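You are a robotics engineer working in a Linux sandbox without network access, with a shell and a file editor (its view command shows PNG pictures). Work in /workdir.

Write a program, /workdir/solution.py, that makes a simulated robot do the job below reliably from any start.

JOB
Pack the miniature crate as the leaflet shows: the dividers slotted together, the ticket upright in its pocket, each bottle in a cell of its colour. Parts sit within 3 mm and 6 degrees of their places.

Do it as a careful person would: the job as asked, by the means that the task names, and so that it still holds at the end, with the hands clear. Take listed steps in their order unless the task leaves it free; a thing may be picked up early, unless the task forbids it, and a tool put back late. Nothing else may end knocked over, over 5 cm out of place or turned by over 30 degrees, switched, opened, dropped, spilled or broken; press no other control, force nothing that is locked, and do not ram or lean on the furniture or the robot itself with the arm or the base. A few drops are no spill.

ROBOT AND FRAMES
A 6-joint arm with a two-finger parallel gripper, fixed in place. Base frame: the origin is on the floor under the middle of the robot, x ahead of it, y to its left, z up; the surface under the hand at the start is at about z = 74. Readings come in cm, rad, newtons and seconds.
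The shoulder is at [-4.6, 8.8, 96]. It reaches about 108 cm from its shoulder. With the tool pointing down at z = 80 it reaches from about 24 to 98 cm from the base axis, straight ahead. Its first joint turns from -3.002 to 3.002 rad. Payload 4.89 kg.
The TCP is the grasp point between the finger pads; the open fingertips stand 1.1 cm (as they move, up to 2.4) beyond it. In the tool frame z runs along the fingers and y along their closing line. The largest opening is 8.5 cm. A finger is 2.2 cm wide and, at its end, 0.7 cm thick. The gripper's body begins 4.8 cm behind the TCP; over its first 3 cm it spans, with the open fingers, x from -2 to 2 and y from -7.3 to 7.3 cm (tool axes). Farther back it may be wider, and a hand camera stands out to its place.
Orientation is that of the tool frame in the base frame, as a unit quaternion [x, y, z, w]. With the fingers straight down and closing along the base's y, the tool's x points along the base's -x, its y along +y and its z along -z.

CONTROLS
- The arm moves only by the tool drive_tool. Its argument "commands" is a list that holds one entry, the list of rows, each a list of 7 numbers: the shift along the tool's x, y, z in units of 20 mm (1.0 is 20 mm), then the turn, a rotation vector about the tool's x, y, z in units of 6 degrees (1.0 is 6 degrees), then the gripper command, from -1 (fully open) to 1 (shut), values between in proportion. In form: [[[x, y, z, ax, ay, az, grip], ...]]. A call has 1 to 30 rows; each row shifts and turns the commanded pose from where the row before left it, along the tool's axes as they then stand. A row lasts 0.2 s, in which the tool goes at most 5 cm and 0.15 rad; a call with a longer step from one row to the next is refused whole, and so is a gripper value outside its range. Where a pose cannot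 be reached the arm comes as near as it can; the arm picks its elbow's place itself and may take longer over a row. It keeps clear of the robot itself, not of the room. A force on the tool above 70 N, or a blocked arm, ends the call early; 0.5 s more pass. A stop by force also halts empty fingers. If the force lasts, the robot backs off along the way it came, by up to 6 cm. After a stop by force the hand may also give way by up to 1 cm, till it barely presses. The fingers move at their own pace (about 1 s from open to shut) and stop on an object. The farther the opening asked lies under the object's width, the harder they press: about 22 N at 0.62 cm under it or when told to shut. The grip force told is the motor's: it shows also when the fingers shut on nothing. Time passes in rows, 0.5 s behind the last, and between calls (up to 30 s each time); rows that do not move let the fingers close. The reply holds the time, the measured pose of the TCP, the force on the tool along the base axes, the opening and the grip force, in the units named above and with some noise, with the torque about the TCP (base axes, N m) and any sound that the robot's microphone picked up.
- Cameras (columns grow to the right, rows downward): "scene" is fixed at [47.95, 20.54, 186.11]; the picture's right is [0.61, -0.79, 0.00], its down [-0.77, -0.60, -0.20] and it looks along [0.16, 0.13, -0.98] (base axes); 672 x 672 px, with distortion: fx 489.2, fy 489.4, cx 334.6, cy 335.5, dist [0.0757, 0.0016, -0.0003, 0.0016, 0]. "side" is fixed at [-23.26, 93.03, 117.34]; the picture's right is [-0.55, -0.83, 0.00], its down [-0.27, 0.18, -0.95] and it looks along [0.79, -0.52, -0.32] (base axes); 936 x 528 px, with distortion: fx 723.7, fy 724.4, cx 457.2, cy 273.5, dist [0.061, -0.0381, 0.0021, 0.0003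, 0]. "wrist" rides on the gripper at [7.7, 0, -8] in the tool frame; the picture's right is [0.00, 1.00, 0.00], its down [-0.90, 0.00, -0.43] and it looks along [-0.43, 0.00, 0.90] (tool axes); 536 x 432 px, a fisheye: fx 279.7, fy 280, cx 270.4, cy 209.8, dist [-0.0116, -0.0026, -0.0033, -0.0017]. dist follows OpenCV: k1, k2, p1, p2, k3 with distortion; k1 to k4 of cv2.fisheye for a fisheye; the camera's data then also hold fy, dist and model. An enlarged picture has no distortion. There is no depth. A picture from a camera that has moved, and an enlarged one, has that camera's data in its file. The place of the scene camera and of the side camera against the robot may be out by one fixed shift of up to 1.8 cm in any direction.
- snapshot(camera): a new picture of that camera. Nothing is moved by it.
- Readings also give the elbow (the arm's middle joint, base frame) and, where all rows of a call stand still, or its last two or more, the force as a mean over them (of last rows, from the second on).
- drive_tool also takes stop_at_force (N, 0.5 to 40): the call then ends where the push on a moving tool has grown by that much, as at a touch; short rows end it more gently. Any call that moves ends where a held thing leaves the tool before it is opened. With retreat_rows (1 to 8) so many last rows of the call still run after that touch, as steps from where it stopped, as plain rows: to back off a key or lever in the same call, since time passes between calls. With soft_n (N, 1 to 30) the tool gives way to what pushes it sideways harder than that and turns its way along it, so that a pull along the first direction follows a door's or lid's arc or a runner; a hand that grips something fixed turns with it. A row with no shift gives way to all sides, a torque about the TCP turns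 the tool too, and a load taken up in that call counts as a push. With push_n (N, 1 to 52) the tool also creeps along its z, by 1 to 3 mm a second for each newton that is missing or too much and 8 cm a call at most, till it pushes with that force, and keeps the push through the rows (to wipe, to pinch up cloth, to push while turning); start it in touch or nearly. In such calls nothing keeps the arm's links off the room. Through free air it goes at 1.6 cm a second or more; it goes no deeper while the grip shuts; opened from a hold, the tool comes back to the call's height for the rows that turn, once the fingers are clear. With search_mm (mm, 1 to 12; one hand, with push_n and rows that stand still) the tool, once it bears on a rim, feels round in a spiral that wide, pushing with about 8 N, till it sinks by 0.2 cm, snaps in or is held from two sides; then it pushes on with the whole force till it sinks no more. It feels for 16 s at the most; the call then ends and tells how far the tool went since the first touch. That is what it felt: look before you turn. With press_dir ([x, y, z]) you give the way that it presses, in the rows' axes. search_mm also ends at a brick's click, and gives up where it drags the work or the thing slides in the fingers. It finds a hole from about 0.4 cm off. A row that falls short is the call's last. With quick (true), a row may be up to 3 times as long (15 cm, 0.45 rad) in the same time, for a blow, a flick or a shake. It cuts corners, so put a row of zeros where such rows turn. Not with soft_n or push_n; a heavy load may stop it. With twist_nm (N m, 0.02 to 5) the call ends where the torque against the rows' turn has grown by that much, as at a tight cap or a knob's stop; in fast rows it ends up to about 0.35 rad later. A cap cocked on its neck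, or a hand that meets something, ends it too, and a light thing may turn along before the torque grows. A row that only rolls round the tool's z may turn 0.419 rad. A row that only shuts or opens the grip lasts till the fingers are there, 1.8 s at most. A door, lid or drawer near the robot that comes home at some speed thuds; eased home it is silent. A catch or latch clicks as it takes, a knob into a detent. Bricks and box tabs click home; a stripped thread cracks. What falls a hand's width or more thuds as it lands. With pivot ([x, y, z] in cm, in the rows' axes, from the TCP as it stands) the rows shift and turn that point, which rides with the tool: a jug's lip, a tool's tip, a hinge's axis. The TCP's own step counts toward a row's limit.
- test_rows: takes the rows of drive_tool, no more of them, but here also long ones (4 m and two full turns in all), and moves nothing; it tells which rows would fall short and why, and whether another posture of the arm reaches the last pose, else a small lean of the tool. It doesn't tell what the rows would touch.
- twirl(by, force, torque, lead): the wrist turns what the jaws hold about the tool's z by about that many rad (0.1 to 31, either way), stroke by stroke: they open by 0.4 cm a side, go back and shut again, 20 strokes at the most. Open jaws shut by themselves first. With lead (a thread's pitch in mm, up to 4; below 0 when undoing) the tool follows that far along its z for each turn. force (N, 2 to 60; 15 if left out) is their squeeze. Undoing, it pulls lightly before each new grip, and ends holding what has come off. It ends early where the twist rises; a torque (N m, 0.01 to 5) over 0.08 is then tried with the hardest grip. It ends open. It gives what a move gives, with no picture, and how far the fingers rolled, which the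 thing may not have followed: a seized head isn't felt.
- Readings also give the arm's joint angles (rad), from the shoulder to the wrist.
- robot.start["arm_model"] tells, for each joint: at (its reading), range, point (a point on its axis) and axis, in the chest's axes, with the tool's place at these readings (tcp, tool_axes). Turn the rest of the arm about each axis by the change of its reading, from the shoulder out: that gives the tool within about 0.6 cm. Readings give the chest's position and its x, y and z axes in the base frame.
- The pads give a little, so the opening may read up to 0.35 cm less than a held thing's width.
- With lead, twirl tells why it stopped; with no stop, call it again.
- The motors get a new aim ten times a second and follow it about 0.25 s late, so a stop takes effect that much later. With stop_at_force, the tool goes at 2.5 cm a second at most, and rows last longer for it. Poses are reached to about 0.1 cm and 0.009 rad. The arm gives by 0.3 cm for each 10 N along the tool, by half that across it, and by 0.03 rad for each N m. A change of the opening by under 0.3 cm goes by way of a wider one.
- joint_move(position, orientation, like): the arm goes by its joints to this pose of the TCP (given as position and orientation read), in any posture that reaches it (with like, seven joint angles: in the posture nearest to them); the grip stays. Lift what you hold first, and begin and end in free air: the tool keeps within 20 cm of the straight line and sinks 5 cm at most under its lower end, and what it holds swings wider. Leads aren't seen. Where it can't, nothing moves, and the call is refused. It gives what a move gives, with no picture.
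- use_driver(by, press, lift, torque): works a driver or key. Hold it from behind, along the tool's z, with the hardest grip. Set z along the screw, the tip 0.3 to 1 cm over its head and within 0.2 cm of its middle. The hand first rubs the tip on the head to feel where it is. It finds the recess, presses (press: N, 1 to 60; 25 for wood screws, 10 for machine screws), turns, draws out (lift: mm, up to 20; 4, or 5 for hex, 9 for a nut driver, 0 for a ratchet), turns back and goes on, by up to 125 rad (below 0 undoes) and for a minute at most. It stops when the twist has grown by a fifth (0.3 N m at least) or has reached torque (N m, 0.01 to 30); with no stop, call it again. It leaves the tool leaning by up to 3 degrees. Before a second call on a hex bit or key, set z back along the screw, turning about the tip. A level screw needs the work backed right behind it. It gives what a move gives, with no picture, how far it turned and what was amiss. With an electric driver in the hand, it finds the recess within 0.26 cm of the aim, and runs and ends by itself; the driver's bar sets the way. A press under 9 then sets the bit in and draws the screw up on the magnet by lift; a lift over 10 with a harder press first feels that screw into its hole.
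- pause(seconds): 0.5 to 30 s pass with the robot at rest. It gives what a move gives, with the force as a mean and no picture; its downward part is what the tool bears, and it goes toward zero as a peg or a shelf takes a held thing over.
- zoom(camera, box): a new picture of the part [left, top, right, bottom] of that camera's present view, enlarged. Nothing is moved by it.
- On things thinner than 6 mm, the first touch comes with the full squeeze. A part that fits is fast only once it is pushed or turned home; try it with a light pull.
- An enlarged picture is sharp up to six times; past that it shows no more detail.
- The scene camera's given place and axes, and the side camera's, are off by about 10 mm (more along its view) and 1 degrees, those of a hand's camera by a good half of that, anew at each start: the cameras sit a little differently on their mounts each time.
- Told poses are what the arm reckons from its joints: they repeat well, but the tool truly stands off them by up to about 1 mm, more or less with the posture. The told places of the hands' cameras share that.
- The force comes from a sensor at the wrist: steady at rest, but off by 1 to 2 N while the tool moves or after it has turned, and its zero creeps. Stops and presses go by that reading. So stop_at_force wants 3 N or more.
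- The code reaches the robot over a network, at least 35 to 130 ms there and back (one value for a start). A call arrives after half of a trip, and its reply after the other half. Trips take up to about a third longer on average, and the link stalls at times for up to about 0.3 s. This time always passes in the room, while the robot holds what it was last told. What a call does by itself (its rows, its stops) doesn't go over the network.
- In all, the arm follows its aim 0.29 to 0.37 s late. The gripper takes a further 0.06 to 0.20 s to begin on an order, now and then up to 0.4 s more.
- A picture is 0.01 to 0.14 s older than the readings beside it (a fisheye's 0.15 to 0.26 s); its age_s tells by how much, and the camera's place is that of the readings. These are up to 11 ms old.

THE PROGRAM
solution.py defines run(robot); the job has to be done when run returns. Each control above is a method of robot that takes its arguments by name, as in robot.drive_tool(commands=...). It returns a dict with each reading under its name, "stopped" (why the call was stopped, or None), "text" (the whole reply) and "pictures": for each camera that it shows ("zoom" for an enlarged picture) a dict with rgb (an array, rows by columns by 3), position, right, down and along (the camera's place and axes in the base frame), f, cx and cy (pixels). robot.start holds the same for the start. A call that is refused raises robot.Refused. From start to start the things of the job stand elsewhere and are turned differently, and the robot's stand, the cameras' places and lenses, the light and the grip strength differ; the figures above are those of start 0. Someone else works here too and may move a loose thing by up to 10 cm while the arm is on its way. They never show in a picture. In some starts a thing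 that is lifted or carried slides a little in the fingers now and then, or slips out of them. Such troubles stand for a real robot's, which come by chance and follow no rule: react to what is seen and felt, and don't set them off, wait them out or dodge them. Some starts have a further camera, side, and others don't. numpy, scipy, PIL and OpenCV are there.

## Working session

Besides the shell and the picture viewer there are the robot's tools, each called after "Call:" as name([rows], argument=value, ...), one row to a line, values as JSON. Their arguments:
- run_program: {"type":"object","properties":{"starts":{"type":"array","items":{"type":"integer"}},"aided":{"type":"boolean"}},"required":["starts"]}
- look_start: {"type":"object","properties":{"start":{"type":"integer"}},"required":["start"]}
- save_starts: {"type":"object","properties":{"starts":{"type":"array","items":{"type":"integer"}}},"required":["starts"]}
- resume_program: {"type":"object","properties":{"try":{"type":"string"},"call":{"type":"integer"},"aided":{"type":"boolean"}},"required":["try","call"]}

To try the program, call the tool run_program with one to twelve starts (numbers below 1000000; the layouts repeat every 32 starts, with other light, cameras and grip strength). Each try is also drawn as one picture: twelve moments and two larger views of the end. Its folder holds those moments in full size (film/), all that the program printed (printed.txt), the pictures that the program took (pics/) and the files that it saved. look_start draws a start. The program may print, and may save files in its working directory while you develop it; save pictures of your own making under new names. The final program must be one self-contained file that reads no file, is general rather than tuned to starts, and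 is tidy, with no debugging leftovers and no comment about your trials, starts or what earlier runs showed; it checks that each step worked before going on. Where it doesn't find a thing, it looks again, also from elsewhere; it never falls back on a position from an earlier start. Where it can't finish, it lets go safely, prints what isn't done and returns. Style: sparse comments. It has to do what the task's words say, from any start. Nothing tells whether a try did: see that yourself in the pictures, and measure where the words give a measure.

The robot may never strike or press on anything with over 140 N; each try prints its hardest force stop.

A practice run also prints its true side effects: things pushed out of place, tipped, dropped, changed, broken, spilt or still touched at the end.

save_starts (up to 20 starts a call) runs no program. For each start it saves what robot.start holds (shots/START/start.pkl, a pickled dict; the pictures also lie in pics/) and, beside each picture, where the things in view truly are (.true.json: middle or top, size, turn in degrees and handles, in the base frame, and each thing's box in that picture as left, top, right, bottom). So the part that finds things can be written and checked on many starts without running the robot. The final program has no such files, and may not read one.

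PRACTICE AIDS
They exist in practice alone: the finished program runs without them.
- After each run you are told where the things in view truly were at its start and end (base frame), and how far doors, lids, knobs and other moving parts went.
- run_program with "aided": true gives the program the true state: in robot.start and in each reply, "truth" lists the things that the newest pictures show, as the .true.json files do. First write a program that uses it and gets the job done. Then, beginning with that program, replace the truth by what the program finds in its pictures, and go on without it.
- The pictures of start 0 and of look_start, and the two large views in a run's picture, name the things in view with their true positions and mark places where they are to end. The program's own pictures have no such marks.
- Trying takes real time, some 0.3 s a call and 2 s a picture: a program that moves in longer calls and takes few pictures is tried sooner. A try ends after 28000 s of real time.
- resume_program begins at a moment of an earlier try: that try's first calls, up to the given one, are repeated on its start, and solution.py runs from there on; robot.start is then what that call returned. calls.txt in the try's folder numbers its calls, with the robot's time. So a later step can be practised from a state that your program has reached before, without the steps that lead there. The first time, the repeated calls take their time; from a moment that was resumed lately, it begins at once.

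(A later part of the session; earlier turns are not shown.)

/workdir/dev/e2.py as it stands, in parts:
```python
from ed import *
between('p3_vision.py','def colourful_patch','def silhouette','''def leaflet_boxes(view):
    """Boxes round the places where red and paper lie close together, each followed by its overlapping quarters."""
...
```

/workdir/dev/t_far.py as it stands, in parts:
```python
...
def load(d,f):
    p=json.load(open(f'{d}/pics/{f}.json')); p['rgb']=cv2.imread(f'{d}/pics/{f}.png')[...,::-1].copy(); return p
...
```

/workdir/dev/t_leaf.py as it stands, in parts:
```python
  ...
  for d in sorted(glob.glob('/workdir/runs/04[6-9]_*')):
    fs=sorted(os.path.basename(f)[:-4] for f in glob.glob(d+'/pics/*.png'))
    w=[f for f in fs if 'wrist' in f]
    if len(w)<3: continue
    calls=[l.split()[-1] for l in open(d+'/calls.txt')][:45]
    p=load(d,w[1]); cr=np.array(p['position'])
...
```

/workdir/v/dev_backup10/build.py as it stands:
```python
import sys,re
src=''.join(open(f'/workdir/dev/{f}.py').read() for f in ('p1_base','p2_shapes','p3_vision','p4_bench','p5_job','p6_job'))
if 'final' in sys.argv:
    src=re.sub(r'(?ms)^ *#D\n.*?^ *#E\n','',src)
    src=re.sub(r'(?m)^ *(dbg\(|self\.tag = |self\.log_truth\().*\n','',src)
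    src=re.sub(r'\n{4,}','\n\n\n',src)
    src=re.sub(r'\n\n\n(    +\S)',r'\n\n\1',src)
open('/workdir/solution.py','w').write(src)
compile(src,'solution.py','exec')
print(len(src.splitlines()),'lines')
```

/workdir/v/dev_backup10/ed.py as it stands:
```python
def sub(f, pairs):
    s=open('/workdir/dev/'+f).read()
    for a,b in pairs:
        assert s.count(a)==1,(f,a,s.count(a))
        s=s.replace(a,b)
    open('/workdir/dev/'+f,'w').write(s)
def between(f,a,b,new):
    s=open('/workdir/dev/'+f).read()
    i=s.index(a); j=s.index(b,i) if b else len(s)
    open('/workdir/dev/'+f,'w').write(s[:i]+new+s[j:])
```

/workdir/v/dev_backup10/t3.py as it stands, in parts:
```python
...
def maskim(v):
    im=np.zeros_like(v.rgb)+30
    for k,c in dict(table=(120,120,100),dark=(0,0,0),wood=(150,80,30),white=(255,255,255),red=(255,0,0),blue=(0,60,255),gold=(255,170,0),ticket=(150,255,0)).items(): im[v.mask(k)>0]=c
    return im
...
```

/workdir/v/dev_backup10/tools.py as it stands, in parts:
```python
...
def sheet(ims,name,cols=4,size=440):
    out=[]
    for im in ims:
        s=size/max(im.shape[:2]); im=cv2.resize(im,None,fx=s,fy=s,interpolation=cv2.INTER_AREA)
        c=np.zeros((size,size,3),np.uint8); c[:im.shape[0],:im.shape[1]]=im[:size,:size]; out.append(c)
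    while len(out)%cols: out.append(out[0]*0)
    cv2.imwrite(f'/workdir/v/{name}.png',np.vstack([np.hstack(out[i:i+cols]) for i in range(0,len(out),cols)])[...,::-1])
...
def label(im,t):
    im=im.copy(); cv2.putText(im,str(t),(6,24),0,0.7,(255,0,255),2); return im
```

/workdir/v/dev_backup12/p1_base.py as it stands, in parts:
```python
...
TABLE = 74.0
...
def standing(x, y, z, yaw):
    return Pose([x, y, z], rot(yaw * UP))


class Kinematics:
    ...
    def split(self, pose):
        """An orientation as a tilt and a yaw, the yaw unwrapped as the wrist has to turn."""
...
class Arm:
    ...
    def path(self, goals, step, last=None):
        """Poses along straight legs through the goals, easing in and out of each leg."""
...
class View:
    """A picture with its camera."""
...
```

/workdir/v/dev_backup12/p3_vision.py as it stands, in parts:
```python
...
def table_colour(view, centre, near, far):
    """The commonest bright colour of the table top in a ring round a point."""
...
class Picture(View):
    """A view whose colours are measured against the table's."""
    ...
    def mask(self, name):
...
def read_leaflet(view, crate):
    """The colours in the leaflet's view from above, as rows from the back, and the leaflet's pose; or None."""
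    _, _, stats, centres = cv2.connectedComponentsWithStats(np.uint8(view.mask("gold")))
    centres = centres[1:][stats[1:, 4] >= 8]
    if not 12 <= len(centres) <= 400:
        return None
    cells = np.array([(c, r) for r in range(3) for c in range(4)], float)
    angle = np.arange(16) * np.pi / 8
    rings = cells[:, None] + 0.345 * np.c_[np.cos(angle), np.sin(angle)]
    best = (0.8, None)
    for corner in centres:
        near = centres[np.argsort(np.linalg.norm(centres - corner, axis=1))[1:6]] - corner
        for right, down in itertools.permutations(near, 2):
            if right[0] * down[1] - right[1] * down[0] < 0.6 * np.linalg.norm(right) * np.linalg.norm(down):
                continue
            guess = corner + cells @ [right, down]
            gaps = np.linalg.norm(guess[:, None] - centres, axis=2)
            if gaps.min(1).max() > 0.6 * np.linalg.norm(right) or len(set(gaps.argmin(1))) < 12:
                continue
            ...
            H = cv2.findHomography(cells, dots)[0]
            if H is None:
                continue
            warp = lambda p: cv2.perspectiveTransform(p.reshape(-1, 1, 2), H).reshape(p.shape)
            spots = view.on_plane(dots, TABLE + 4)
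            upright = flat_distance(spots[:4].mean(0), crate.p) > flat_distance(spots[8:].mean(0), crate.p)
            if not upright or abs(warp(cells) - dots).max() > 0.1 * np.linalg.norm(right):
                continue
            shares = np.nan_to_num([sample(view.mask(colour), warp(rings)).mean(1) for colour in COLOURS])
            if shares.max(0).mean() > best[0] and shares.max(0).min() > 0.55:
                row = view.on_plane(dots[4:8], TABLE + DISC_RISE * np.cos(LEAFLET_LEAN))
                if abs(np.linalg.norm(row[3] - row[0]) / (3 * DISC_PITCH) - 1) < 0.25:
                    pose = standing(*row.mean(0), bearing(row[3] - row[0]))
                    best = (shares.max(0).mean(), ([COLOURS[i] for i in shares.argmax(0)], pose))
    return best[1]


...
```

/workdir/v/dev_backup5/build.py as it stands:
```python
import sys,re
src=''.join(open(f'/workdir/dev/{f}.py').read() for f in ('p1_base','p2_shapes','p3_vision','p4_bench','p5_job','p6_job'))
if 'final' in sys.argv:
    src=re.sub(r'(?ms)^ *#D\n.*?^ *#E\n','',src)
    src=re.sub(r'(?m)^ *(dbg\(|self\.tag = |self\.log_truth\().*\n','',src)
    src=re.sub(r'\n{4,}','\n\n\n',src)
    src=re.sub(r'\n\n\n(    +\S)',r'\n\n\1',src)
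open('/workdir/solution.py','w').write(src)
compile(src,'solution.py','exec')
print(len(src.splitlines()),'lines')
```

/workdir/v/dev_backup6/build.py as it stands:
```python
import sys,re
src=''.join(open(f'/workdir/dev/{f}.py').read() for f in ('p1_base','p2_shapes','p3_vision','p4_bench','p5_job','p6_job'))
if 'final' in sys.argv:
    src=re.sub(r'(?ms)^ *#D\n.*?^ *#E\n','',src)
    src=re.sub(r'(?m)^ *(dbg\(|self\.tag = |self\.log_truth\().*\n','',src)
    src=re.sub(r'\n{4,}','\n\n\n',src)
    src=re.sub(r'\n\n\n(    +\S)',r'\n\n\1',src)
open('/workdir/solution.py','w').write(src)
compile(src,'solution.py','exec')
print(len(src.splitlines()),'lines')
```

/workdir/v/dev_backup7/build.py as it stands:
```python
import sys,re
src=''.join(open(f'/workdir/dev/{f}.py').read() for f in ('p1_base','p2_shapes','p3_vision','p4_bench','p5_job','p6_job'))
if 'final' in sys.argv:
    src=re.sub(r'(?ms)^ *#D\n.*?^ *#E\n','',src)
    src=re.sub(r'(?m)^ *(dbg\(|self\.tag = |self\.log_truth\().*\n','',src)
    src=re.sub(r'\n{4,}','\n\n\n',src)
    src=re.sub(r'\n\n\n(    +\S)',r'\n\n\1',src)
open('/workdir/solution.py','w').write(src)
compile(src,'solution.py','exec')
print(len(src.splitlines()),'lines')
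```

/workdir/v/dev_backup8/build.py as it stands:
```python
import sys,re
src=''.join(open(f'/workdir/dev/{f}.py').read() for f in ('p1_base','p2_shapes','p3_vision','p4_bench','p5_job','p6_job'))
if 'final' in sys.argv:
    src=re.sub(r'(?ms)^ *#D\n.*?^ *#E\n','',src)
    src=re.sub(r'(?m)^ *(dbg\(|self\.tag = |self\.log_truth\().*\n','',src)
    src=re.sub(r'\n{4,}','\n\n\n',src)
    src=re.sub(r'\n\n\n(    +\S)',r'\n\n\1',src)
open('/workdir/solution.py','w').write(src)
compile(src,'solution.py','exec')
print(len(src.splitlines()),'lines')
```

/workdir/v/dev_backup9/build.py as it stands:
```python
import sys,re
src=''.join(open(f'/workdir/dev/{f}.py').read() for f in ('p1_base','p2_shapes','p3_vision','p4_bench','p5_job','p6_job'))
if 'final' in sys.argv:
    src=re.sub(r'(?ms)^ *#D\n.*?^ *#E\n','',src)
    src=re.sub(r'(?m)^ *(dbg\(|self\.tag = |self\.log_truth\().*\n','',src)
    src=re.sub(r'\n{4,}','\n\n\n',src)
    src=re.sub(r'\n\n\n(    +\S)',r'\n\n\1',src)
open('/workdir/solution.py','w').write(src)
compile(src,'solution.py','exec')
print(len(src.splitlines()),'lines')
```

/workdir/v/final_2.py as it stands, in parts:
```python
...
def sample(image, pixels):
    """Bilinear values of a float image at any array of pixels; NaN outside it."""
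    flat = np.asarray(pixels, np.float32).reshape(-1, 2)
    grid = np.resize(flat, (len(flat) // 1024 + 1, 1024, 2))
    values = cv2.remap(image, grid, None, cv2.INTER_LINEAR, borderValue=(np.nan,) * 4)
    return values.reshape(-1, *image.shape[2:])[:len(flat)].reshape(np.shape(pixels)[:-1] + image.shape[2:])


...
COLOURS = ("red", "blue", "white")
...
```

View /workdir/v/endD.png

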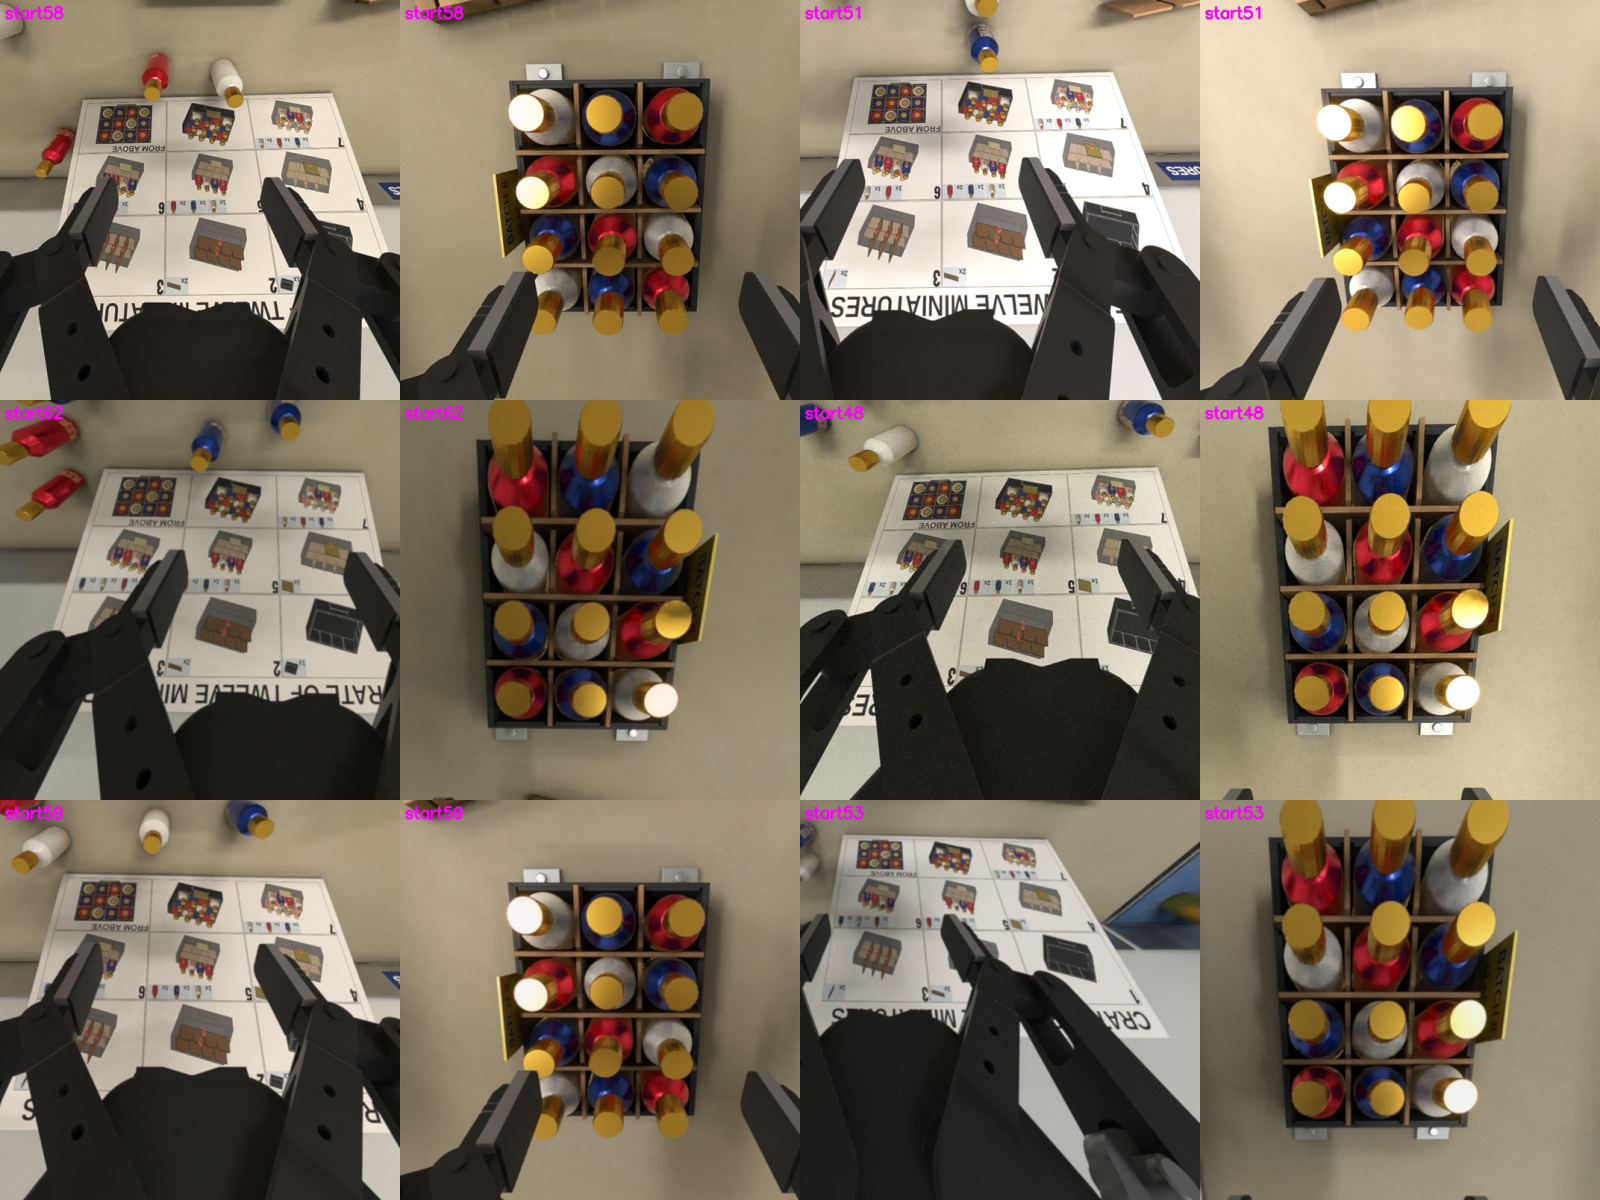

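View /workdir/v/endE.png

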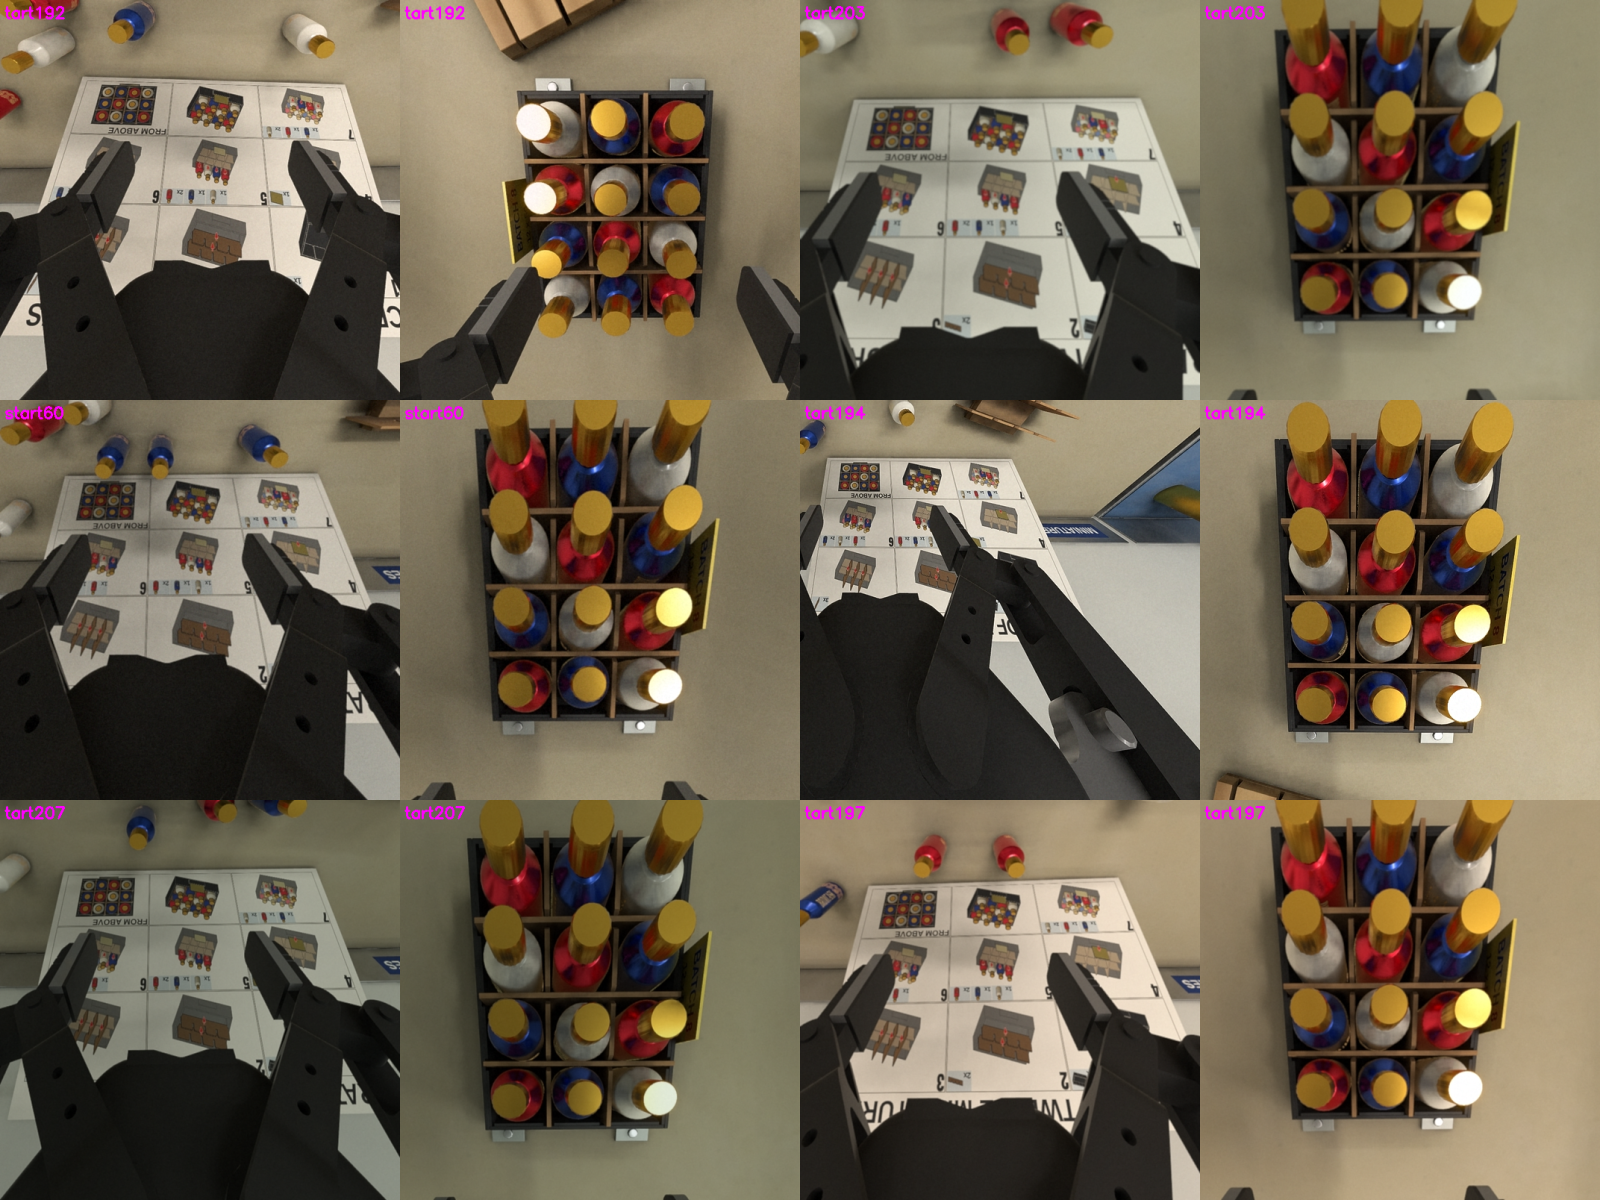

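View /workdir/runs/054_start194/film.png

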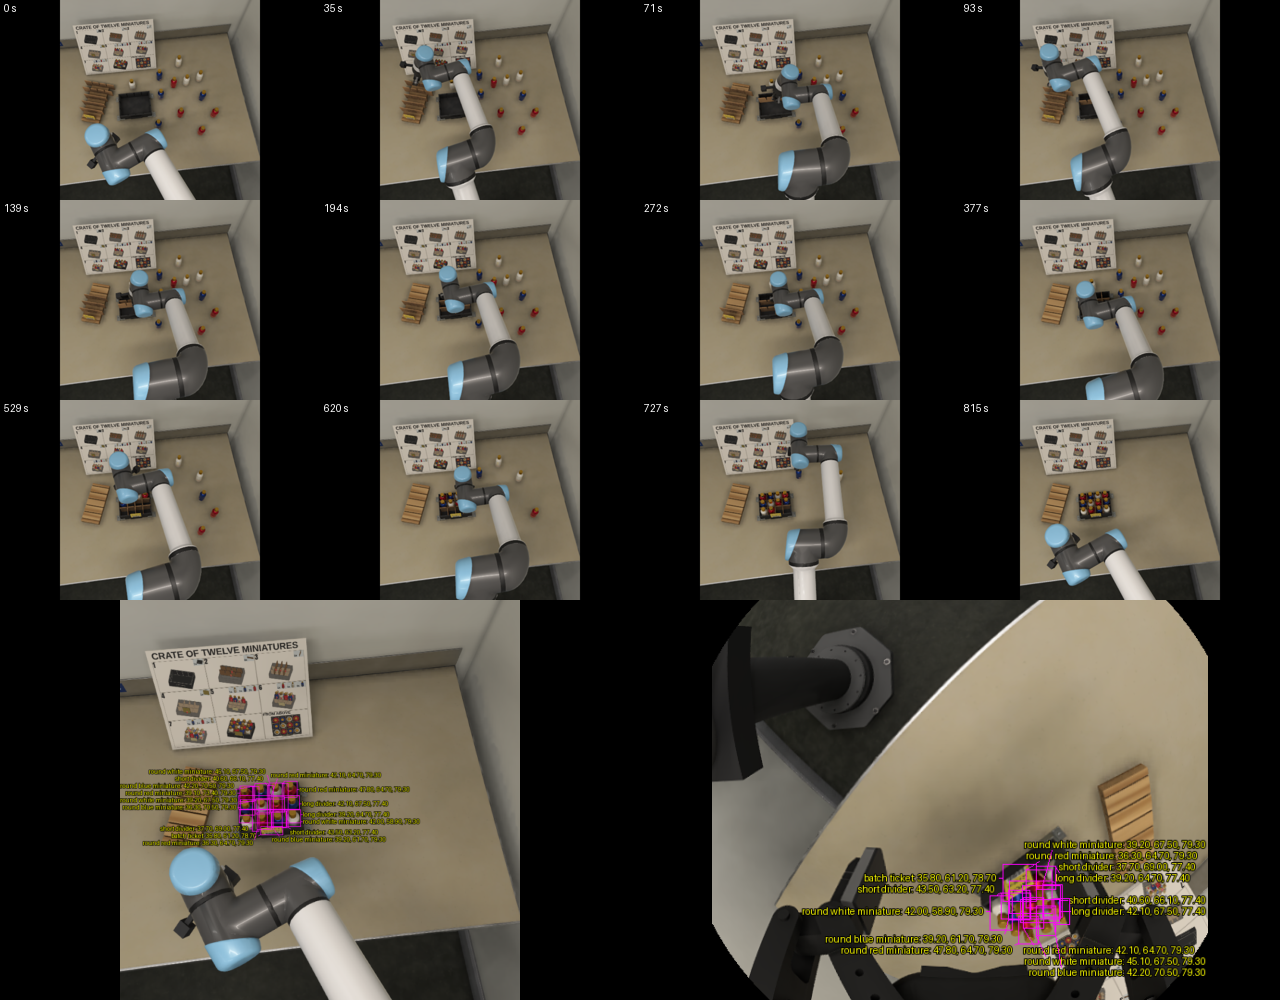

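```bash
cd /workdir/dev; cat > t_leaf2.py <<'E'
from t_far import *
CR={'053_start48':(40.6,59.1),'053_start51':(54.8,59.0),'054_start60':(60.5,3.0)}
ims=[]
for n,c in CR.items():
    d='/workdir/runs/'+n; crate=standing(*c,TABLE,0)
    fs=sorted(os.path.basename(f)[:-4] for f in glob.glob(d+'/pics/*.png'))
    w=[f for f in fs if 'wrist' in f]; table=table_colour(View(load(d,w[1])),crate.p,13,30)
    print(n,''.join(l.split()[-1][0] for l in open(d+'/calls.txt'))[:70])
    f=fs[fs.index(w[2])+2]; v=Picture(load(d,f),table,np.zeros(6))
    print(f,v.f,table,read_leaflet(v,crate))
    ims+=[label(v.rgb,n[-7:]),maskim(v)]
sheet(ims,'t',2,536)
E
python3 t_leaf2.py
```

```text
053_start48 sdsdzdzdzdzdzdszzzzzszsdzzdzdddddzddddddddddddddddddzdzdddddzddddddddd
020_zoom [568.3 568.3] [185.0105  173.29984 140.87592] None
053_start51 sdsdzdzdzdzdzdszzzzzszzzzzdszzsdzzsdsdzdddddzddddddddddddddddddzdzdddd
020_zoom [631.8 631.8] [180.78133 165.86029 140.92296] None
054_start60 sdsdzdzdzdzdzdszzzzzszsdzzdzdddddzddddddddddddddddddddddzdzdddddzddddd
020_zoom [615.6 615.6] [138.87407 128.09271 103.38159] None
```

View /workdir/v/t.png

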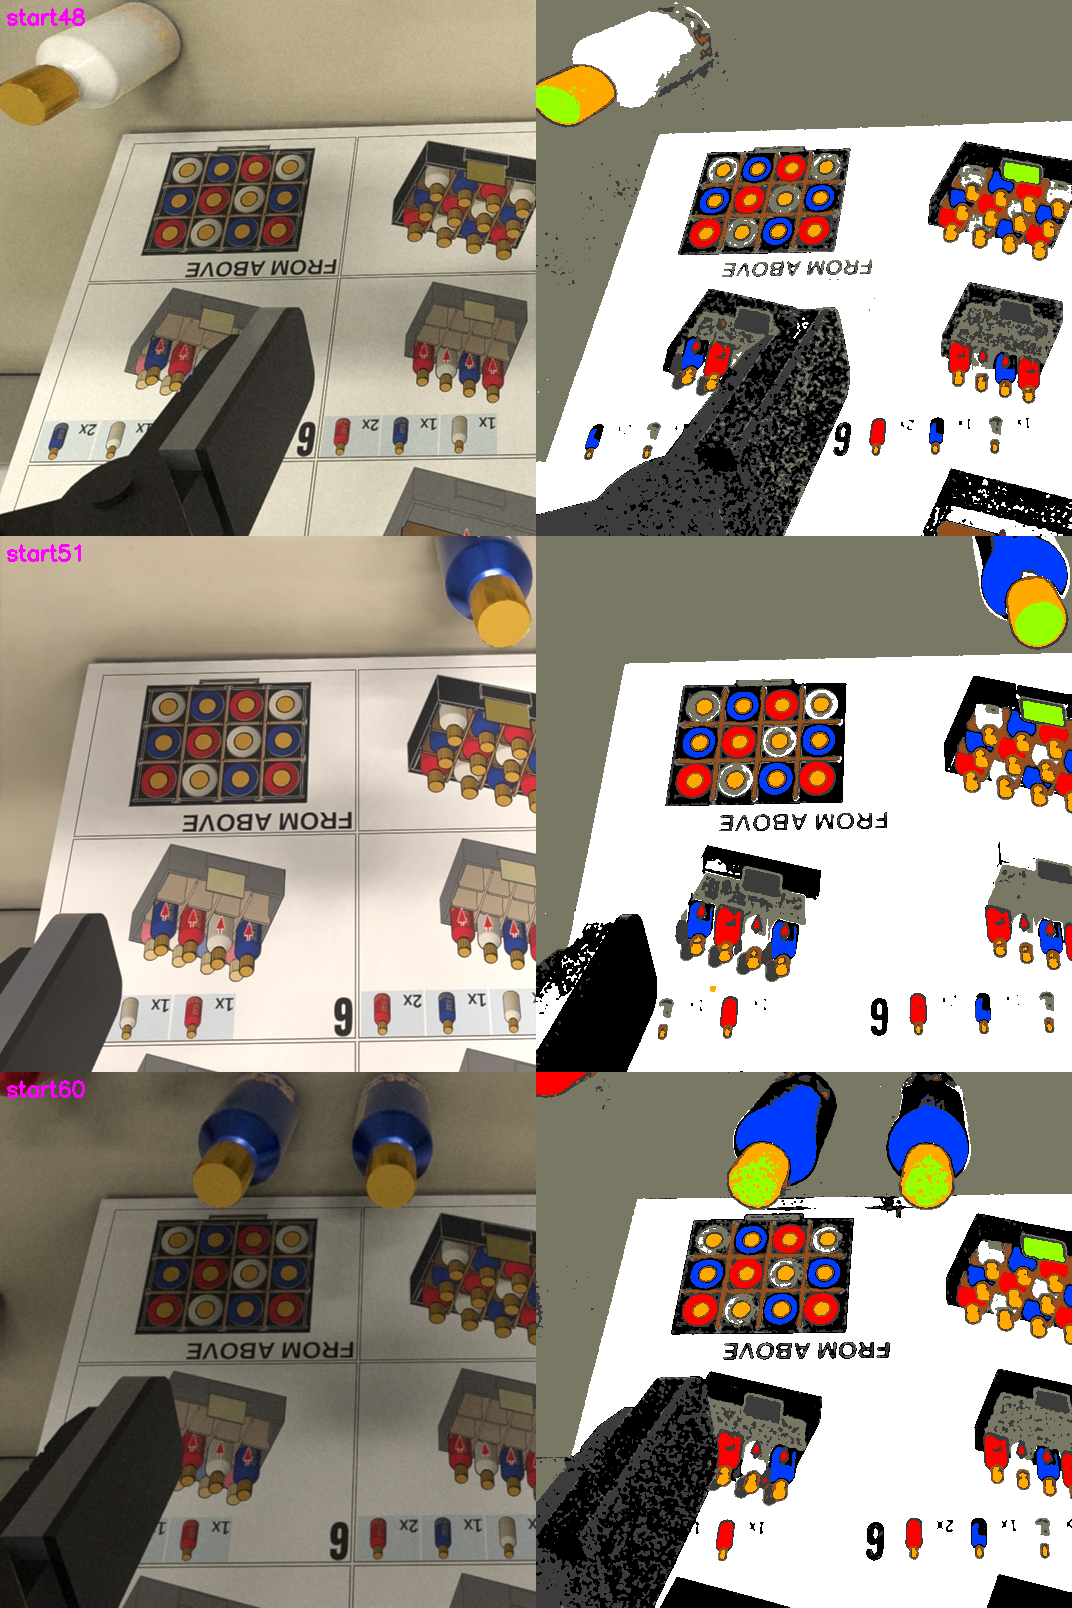

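```bash
cd /workdir/dev; cat > e3.py <<'E'
from ed import *
sub('p3_vision.py',[('''    best = (0.8, None)
    for corner in centres:''','''    inks = view.mask("red"), view.mask("blue"), np.maximum(view.mask("white"), view.mask("table"))
    best = (0.8, None)
    for corner in centres:'''),
('''[sample(view.mask(colour), warp(rings)).mean(1) for colour in COLOURS]''','''[sample(ink, warp(rings)).mean(1) for ink in inks]''')])
E
python3 e3.py; cat > t_leaf3.py <<'E'
from t_far import *
old={}
exec(open('/workdir/v/final_2.py').read(),old)
WANT=['red','blue','white']*4
half=int(sys.argv[1])
runs=sorted(glob.glob('/workdir/runs/04[7-9]_*')+glob.glob('/workdir/runs/05[234]_*'))[half::2]
for d in runs:
    fs=sorted(os.path.basename(f)[:-4] for f in glob.glob(d+'/pics/*.png'))
    w=[f for f in fs if 'wrist' in f]
    k=next(i for i,f in enumerate(fs) if 'zoom' in f)
    cw=load(d,fs[k-1]); c=np.array(load(d,fs[k])['position']); crate=standing(c[0],c[1],TABLE,0)
    tw=table_colour(View(cw),crate.p,13,30); ts=table_colour(View(load(d,'001_scene')),crate.p,13,30)
    out=[]; ps=[]
    for f in fs[k+5:k+26]:
        if 'zoom' not in f: continue
        p=load(d,f); sc=p['position'][2]>150
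        v=Picture(p,ts if sc else tw,np.zeros(6))
        a,b=old['read_leaflet'](v,crate),read_leaflet(v,crate)
        t=lambda r:'-' if not r else '+' if r[0]==WANT else '!'
        out.append(('S' if sc else 'w')+t(a)+t(b))
        if b: ps.append(np.r_[b[1].p[:2],np.degrees(b[1].yaw)])
    print(d[-12:],' '.join(out),np.ptp(ps,axis=0).round(1) if ps else None,flush=True)
E
(python3 t_leaf3.py 0 > /tmp/l0.txt 2>&1 & python3 t_leaf3.py 1 > /tmp/l1.txt 2>&1; wait); cat /tmp/l0.txt /tmp/l1.txt
```

```text
/047_start16 w-- S-- S-- w-- S-- S-- w-- S-- w++ w-- S-- [0. 0. 0.]
/047_start18 w-- S-- S-- S-- w-- S-- w-- S-- w++ w-- S-- [0. 0. 0.]
/047_start20 w-- S-- S-- w-- S-- w++ w-- S-- w-- w-- w-- w-- w-- [0. 0. 0.]
/048_start22 w++ w-- S-- w-- w-- w-- w-- w-- w-- w-- w-- w-- w-- w-- w-- w-- w-- [0. 0. 0.]
/048_start24 w-- S-- S-- w-- S-- S-- w-- S-- S-- w++ w-- S-- w-- [0. 0. 0.]
/049_start26 w-- S-- w-- S-- S-- w-- S-- w-- S++ w-- S-- w-- [0. 0. 0.]
/049_start28 w-+ w-- S-- w-- S-- S-- w-+ S-- w-- S++ w-- S-- [2.  2.  0.7]
/049_start30 w-+ S-+ w-- S++ w-- S++ w-- S-- w-- w-- w-- w-- w-- w-- [3.4 1.7 1.1]
/052_start19 w-- w-+ w-- S-- w-- w-- w-- w-- w-- w-- w-- w-- w-- w-- w-- w-- w-- w-- w-- [0. 0. 0.]
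/053_start48 w-- w-+ w-- w-- w-- S-+ w-- S-- w-- w-- w-- w-- w-- w-- w-- w-- w-- w-- [1.1 0.5 0.4]
/053_start53 w-- w++ w-- S-- w-- w-- w-- w-- w-- w-- w-- w-- w-- w-- w-- w-- w-- w-+ w-- [0.4 0.1 0.2]
/053_start59 w-- w-+ w-- S-- w-- w-- w-- w-- w-- w-- w-- w-- w-- w-- w-- w-- w-- w-- w-- [0. 0. 0.]
054_start192 w++ w-- S-- w-- w-- w-- w-- w-- w-- w-- w-- w-- w-- w-- w-- w-- w-- w-- w-- [0. 0. 0.]
054_start197 w-- w++ w-- S-- w-- w-- w-- w-- w-- w-- w-- w-- w-- w-- w-- w-- w-- [0. 0. 0.]
054_start207 w-- w++ w-- S-- w-- w-- w-- w-- w-- w-- w-- w-- w-- w-- w-- w-- w-- w-- w-- [0. 0. 0.]
/047_start17 w-- w-- S-- w-- w-- w-- w-- w-- w-- w-- w-- w-- w-- w-- w-- w-- w-- None
/047_start19 w-- S-- w-- S-- w++ w-- S-- w-- w-- w-- w-- w-- w-- w-- w-- [0. 0. 0.]
/048_start21 w-- S-- w-- S++ w-- S-- w-- w-- w-- w-- w-- w-- w-- w-- w-- w-- [0. 0. 0.]
/048_start23 w-- S-- S-- w-- S++ w-- S-- w-- w-- w-- w-- w-- w-- w-- w-- w-- [0. 0. 0.]
/048_start25 w-- S-- S-- w-- S-- w++ w-- S-- w-- w-- w-- w-- w-- [0. 0. 0.]
/049_start27 w-- S-- w-+ w-- S-- w++ w-- S-- w-- w-- w-- w-- w-- w-- [0.2 0.1 0.3]
/049_start29 w++ w-- S-- w-- w-- w-- w-- w-- w-- w-- w-- w-- w-- w-- [0. 0. 0.]
/049_start31 w-- S-- w-- S-- S-- w-- S++ w-- S-- w-- w-- w-- w-- w-- [0. 0. 0.]
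/052_start26 w-- w++ w-- S-- w-- w-- w-- w-- w-- w-- w-- w-- w-- w-- w-- w-- w-- w-- w-- [0. 0. 0.]
/053_start51 w-- w-+ w-- w-- w-- S-- S-- S-- S-- S-- w-- w++ w-- S-- w-- [0.3 0.3 0. ]
/053_start58 w-- w++ w-- S-- w-- w-- w-- w-- w-- w-- w-- w-- w-- w-- w-- w-- w-- w-- w-- [0. 0. 0.]
/053_start62 w-- w++ w-- S-- w-- w-- w-- w-- w-- w-- w-- w++ w-- w-- w-- w-- w-- w-- w-- [0.8 0.1 0.1]
054_start194 w-- w++ w-- S-- w-- w-- w-- w-- w-- w-- w-- w-- w-- w-- w-- w-- w-- w-- w-- [0. 0. 0.]
054_start203 w-- w++ w-- S-- w-- w-- w-- w-- w-- w-- w-- w-- w-- w-- w-- w-- w-- w-- w-- [0. 0. 0.]
/054_start60 w-- w-+ w-- w-- w-- S++ w-- S-- w-- w-- w-- w-- w-- w-- w-- w-- w-- w-- [2.  1.8 0.8]
```

```bash
cd /workdir/dev; python3 build.py final; cd ..; awk 'length>120' solution.py | wc -l; diff v/final_2.py solution.py; cp solution.py v/final_3.py; md5sum solution.py; mkdir -p v/dev_backup13; cp dev/p*.py v/dev_backup13/
```

```text
1881 lines
0
664a665
>     inks = view.mask("red"), view.mask("blue"), np.maximum(view.mask("white"), view.mask("table"))
684c685
<             shares = np.nan_to_num([sample(view.mask(colour), warp(rings)).mean(1) for colour in COLOURS])
---
>             shares = np.nan_to_num([sample(ink, warp(rings)).mean(1) for ink in inks])
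cc2048d993c0fcedc7b03b06993903aa  solution.py
```

Call:
run_program(starts=[90,49,193,54,199,63])

```text
start 90: the program ran to its end; ended at 743 s after 400 calls; force stops 0; side effects: none; picture: runs/055_start90/film.png
truly, at the start (base frame, cm): long divider middle [37.5, 80.2, 77.6], turned -34.0 degrees; long divider middle [39.8, 83.5, 77.6], turned -34.0 degrees; short divider middle [30.8, 70.3, 77.6], turned -34.0 degrees; short divider middle [33.0, 73.6, 77.6], turned -34.0 degrees; short divider middle [35.3, 76.9, 77.6], turned -34.0 degrees; batch ticket middle [28.6, 67.0, 77.9], turned -34.0 degrees; round red miniature middle [64.8, 25.9, 78.9], turned -143.0 degrees; round blue miniature middle [71.7, 43.6, 78.9], turned 107.0 degrees; round white miniature middle [41.6, 40.6, 78.9], turned 132.0 degrees; round red miniature middle [91.9, 65.3, 78.9], turned -18.0 degrees; round blue miniature middle [60.4, 52.7, 78.9], turned -46.0 degrees; round white miniature middle [81.3, 33.1, 78.9], turned -27.0 degrees; round red miniature middle [66.6, 35.0, 78.9], turned -106.0 degrees; round blue miniature middle [93.4, 47.6, 78.9], turned -45.0 degrees; round white miniature middle [62.5, 76.7, 78.9], turned -170.0 degrees; round red miniature middle [68.6, 69.0, 78.9], turned 103.0 degrees
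truly, at the end (base frame, cm): long divider middle [50.0, 61.1, 77.4], turned -45.0 degrees; long divider middle [52.8, 64.1, 77.4], turned -45.0 degrees; short divider middle [48.5, 65.5, 77.4], turned -135.0 degrees; short divider middle [54.3, 59.7, 77.4], turned -135.0 degrees; short divider middle [51.4, 62.7, 77.4], turned -135.0 degrees; batch ticket middle [46.5, 57.7, 78.7], turned -45.0 degrees; round red miniature middle [52.9, 61.1, 79.3], turned -113.0 degrees; round blue miniature middle [47.0, 67.0, 79.3], turned 172.0 degrees; round white miniature middle [50.0, 64.1, 79.3], turned 132.0 degrees; round red miniature middle [47.1, 61.2, 79.3], turned 27.0 degrees; round blue miniature middle [53.0, 66.9, 79.3], turned -76.0 degrees; round white miniature middle [52.9, 55.3, 79.3], turned 3.0 degrees; round red miniature middle [58.7, 61.2, 79.3], turned -91.0 degrees; round blue miniature middle [50.0, 58.2, 79.3], turned -11.0 degrees; round white miniature middle [55.8, 64.2, 79.3], turned 160.0 degrees; round red miniature middle [50.0, 69.8, 79.3], turned 118.0 degrees
Trying again: it slipped out of the fingers.
The crate is packed.

start 49: the program ran to its end; ended at 750 s after 398 calls; force stops 0; side effects: none; picture: runs/055_start49/film.png
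truly, at the start (base frame, cm): long divider middle [21.9, 88.6, 77.6], turned -45.0 degrees; long divider middle [24.8, 91.4, 77.6], turned -45.0 degrees; short divider middle [13.4, 80.2, 77.6], turned -45.0 degrees; short divider middle [16.3, 83.0, 77.6], turned -45.0 degrees; short divider middle [19.1, 85.8, 77.6], turned -45.0 degrees; batch ticket middle [10.6, 77.4, 77.9], turned -45.0 degrees; round red miniature middle [58.7, 62.8, 78.9], turned -160.0 degrees; round blue miniature middle [51.3, 43.8, 78.9], turned -8.0 degrees; round white miniature middle [74.4, 35.9, 78.9], turned -169.0 degrees; round red miniature middle [67.0, 32.2, 78.9], turned 42.0 degrees; round blue miniature middle [70.3, 58.9, 78.9], turned 84.0 degrees; round white miniature middle [68.4, 45.7, 78.9], turned -169.0 degrees; round red miniature middle [27.1, 53.0, 78.9], turned 133.0 degrees; round blue miniature middle [63.5, 56.5, 78.9], turned 106.0 degrees; round white miniature middle [40.2, 80.2, 78.9], turned -139.0 degrees; round red miniature middle [42.7, 36.8, 78.9], turned 69.0 degrees
truly, at the end (base frame, cm): long divider middle [35.7, 61.1, 77.4], turned -45.0 degrees; long divider middle [38.6, 64.0, 77.4], turned -45.0 degrees; short divider middle [34.3, 65.5, 77.4], turned -136.0 degrees; short divider middle [40.0, 59.7, 77.4], turned -135.0 degrees; short divider middle [37.2, 62.6, 77.4], turned 45.0 degrees; batch ticket middle [32.3, 57.7, 78.7], turned -45.0 degrees; round red miniature middle [44.4, 61.0, 79.3], turned -160.0 degrees; round blue miniature middle [35.6, 58.2, 79.3], turned 30.0 degrees; round white miniature middle [38.6, 55.2, 79.3], turned 175.0 degrees; round red miniature middle [32.8, 61.1, 79.3], turned 57.0 degrees;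 round blue miniature middle [41.6, 58.2, 79.3], turned 99.0 degrees; round white miniature middle [29.9, 63.9, 79.3], turned -169.0 degrees; round red miniature middle [35.8, 69.9, 79.3], turned 134.0 degrees; round blue miniature middle [32.9, 66.9, 79.3], turned 76.0 degrees; round white miniature middle [41.6, 64.0, 79.3], turned -154.0 degrees; round red miniature middle [38.6, 61.1, 79.3], turned 102.0 degrees
Trying again: the white bottle is not where it was.
Trying again: it slipped out of the fingers.
The crate is packed.

start 193: the program ran to its end; ended at 712 s after 395 calls; force stops 0; side effects: none; picture: runs/055_start193/film.png
truly, at the start (base frame, cm): long divider middle [35.0, 82.0, 77.6], turned -29.0 degrees; long divider middle [36.9, 85.5, 77.6], turned -29.0 degrees; short divider middle [29.2, 71.5, 77.6], turned -29.0 degrees; short divider middle [31.1, 75.0, 77.6], turned -29.0 degrees; short divider middle [33.0, 78.5, 77.6], turned -29.0 degrees; batch ticket middle [27.3, 68.1, 77.9], turned -29.0 degrees; round red miniature middle [61.1, 24.7, 78.9], turned 166.0 degrees; round blue miniature middle [50.9, 39.4, 78.9], turned -111.0 degrees; round white miniature middle [66.1, 31.7, 78.9], turned 102.0 degrees; round red miniature middle [55.9, 66.4, 78.9], turned -135.0 degrees; round blue miniature middle [44.0, 32.7, 78.9], turned 155.0 degrees; round white miniature middle [78.5, 54.6, 78.9], turned 159.0 degrees; round red miniature middle [59.0, 60.2, 78.9], turned -30.0 degrees; round blue miniature middle [84.2, 29.5, 78.9], turned 155.0 degrees; round white miniature middle [73.9, 17.9, 78.9], turned 148.0 degrees; round red miniature middle [76.5, 45.5, 78.9], turned -157.0 degrees
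truly, at the end (base frame, cm): long divider middle [42.7, 54.0, 77.4], turned -45.0 degrees; long divider middle [45.7, 56.9, 77.4], turned -45.0 degrees; short divider middle [41.3, 58.4, 77.4], turned 45.0 degrees; short divider middle [47.1, 52.5, 77.4], turned -135.0 degrees; short divider middle [44.2, 55.5, 77.4], turned -135.0 degrees; batch ticket middle [39.3, 50.5, 78.7], turned -45.0 degrees; round red miniature middle [39.8, 54.1, 79.3], turned -150.0 degrees; round blue miniature middle [45.7, 59.9, 79.3], turned -96.0 degrees; round white miniature middle [48.6, 56.9, 79.3], turned 132.0 degrees; round red miniature middle [51.4, 54.0, 79.3], turned -135.0 degrees; round blue miniature middle [48.7, 51.1, 79.3], turned 170.0 degrees; round white miniature middle [42.9, 56.9, 79.3], turned 159.0 degrees; round red miniature middle [42.8, 62.7, 79.3], turned -15.0 degrees; round blue miniature middle [42.7, 51.1, 79.3], turned -175.0 degrees; round white miniature middle [45.7, 48.1, 79.3], turned 148.0 degrees; round red miniature middle [45.7, 53.9, 79.3], turned -142.0 degrees
Trying again: it slipped out of the fingers.
The crate is packed.

start 54: the program ran to its end; ended at 672 s after 391 calls; force stops 0; side effects: none; picture: runs/055_start54/film.png
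truly, at the start (base frame, cm): long divider middle [37.8, 73.5, 77.6], turned -61.0 degrees; long divider middle [41.3, 75.5, 77.6], turned -61.0 degrees; short divider middle [27.2, 67.8, 77.6], turned -61.0 degrees; short divider middle [30.7, 69.7, 77.6], turned -61.0 degrees; short divider middle [34.2, 71.6, 77.6], turned -61.0 degrees; batch ticket middle [23.8, 65.9, 77.9], turned -61.0 degrees; round red miniature middle [80.7, 20.1, 78.9], turned 109.0 degrees; round blue miniature middle [74.5, 45.0, 78.9], turned -124.0 degrees; round white miniature middle [88.6, 54.2, 78.9], turned -97.0 degrees; round red miniature middle [54.5, 63.5, 78.9], turned 8.0 degrees; round blue miniature middle [68.9, 16.8, 78.9], turned 24.0 degrees; round white miniature middle [65.4, 44.1, 78.9], turned 29.0 degrees; round red miniature middle [72.5, 29.3, 78.9], turned -104.0 degrees; round blue miniature middle [79.7, 49.2, 78.9], turned -101.0 degrees; round white miniature middle [45.2, 23.4, 78.9], turned 78.0 degrees; round red miniature middle [59.7, 34.8, 78.9], turned -6.0 degrees
truly, at the end (base frame, cm): long divider middle [46.3, 50.4, 77.4], turned -45.0 degrees; long divider middle [49.2, 53.3, 77.4], turned -45.0 degrees; short divider middle [44.8, 54.8, 77.4], turned -135.0 degrees; short divider middle [50.7, 49.0, 77.4], turned -135.0 degrees; short divider middle [47.7, 51.9, 77.4], turned -135.0 degrees; batch ticket middle [42.9, 47.0, 78.7], turned -44.0 degrees; round red miniature middle [43.4, 50.4, 79.3], turned 109.0 degrees; round blue miniature middle [43.3, 56.2, 79.3], turned -154.0 degrees; round white miniature middle [49.2, 44.7, 79.3], turned -68.0 degrees; round red miniature middle [46.2, 59.1, 79.3], turned 8.0 degrees; round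 blue miniature middle [52.2, 47.6, 79.3], turned 24.0 degrees; round white miniature middle [46.2, 53.4, 79.3], turned 59.0 degrees; round red miniature middle [49.1, 50.5, 79.3], turned -74.0 degrees; round blue miniature middle [46.3, 47.5, 79.3], turned -68.0 degrees; round white miniature middle [40.4, 53.2, 79.3], turned 93.0 degrees; round red miniature middle [55.0, 50.5, 79.3], turned 12.0 degrees
Trying again: it slipped out of the fingers.
The crate is packed.

start 199: the program ran to its end; ended at 724 s after 391 calls; force stops 0; side effects: none; picture: runs/055_start199/film.png
truly, at the start (base frame, cm): long divider middle [30.2, 66.6, 77.6], turned -48.0 degrees; long divider middle [33.2, 69.3, 77.6], turned -48.0 degrees; short divider middle [21.2, 58.6, 77.6], turned -48.0 degrees; short divider middle [24.2, 61.3, 77.6], turned -48.0 degrees; short divider middle [27.2, 64.0, 77.6], turned -48.0 degrees; batch ticket middle [18.3, 56.1, 77.9], turned -48.0 degrees; round red miniature middle [61.3, 37.1, 78.9], turned -168.0 degrees; round blue miniature middle [73.9, 40.4, 78.9], turned 42.0 degrees; round white miniature middle [53.6, 23.9, 78.9], turned -155.0 degrees; round red miniature middle [50.7, 57.1, 78.9], turned 47.0 degrees; round blue miniature middle [51.4, 17.2, 78.9], turned -175.0 degrees; round white miniature middle [55.0, 33.0, 78.9], turned -125.0 degrees; round red miniature middle [88.9, 42.0, 78.9], turned -22.0 degrees; round blue miniature middle [74.8, 22.8, 78.9], turned -46.0 degrees; round white miniature middle [59.2, 51.1, 78.9], turned 40.0 degrees; round red miniature middle [36.9, 34.5, 78.9], turned -41.0 degrees
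truly, at the end (base frame, cm): long divider middle [42.8, 46.9, 77.4], turned -45.0 degrees; long divider middle [45.7, 49.8, 77.4], turned -45.0 degrees; short divider middle [41.3, 51.3, 77.4], turned -135.0 degrees; short divider middle [47.1, 45.5, 77.4], turned -135.0 degrees; short divider middle [44.2, 48.3, 77.4], turned -135.0 degrees; batch ticket middle [39.4, 43.5, 78.7], turned -44.0 degrees; round red miniature middle [45.7, 46.9, 79.3], turned -153.0 degrees; round blue miniature middle [45.7, 52.7, 79.3], turned 50.0 degrees; round white miniature middle [37.1, 49.9, 79.3], turned -155.0 degrees; round red miniature middle [42.8, 55.7, 79.3], turned 47.0 degrees; round blue miniature middle [39.9, 52.8, 79.3], turned -175.0 degrees; round white miniature middle [42.9, 49.8, 79.3], turned -80.0 degrees; round red miniature middle [39.8, 46.9, 79.3], turned -22.0 degrees; round blue miniature middle [48.7, 44.0, 79.3], turned -16.0 degrees; round white miniature middle [48.7, 49.9, 79.3], turned 40.0 degrees; round red miniature middle [51.5, 47.0, 79.3], turned -41.0 degrees
Trying again: it slipped out of the fingers.
The crate is packed.

start 63: the program ran to its end; ended at 692 s after 384 calls; force stops 0; side effects: none; picture: runs/055_start63/film.png
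truly, at the start (base frame, cm): long divider middle [32.0, 73.9, 77.6], turned -28.0 degrees; long divider middle [33.8, 77.5, 77.6], turned -28.0 degrees; short divider middle [26.4, 63.3, 77.6], turned -28.0 degrees; short divider middle [28.3, 66.8, 77.6], turned -28.0 degrees; short divider middle [30.1, 70.4, 77.6], turned -28.0 degrees; batch ticket middle [24.6, 59.8, 77.9], turned -28.0 degrees; round red miniature middle [55.0, 18.5, 78.9], turned -61.0 degrees; round blue miniature middle [63.8, 25.3, 78.9], turned 165.0 degrees; round white miniature middle [90.9, 32.4, 78.9], turned 40.0 degrees; round red miniature middle [62.2, 68.1, 78.9], turned 77.0 degrees; round blue miniature middle [86.1, 13.0, 78.9], turned -164.0 degrees; round white miniature middle [79.7, 35.7, 78.9], turned 145.0 degrees; round red miniature middle [50.3, 34.7, 78.9], turned -159.0 degrees; round blue miniature middle [77.5, 30.2, 78.9], turned -139.0 degrees; round white miniature middle [66.0, 42.0, 78.9], turned 78.0 degrees; round red miniature middle [64.8, 17.4, 78.9], turned -161.0 degrees
truly, at the end (base frame, cm): long divider middle [53.4, 50.5, 77.4], turned -45.0 degrees; long divider middle [56.3, 53.4, 77.4], turned -45.0 degrees; short divider middle [52.0, 54.9, 77.4], turned -135.0 degrees; short divider middle [57.8, 49.1, 77.4], turned -136.0 degrees; short divider middle [54.9, 52.0, 77.4], turned -135.0 degrees; batch ticket middle [50.0, 47.1, 78.7], turned -46.0 degrees; round red miniature middle [56.3, 50.4, 79.3], turned -31.0 degrees; round blue miniature middle [56.3, 56.3, 79.3], turned -165.0 degrees; round white miniature middle [56.2, 44.6, 79.3], turned 100.0 degrees; round red miniature middle [62.2, 50.5, 79.3], turned 62.0 degrees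; round blue miniature middle [53.4, 47.5, 79.3], turned -164.0 degrees; round white miniature middle [47.6, 53.5, 79.3], turned 175.0 degrees; round red miniature middle [53.3, 59.2, 79.3], turned -144.0 degrees; round blue miniature middle [50.6, 56.2, 79.3], turned -169.0 degrees; round white miniature middle [59.1, 53.4, 79.3], turned 93.0 degrees; round red miniature middle [50.6, 50.5, 79.3], turned -146.0 degrees
The crate is packed.
```

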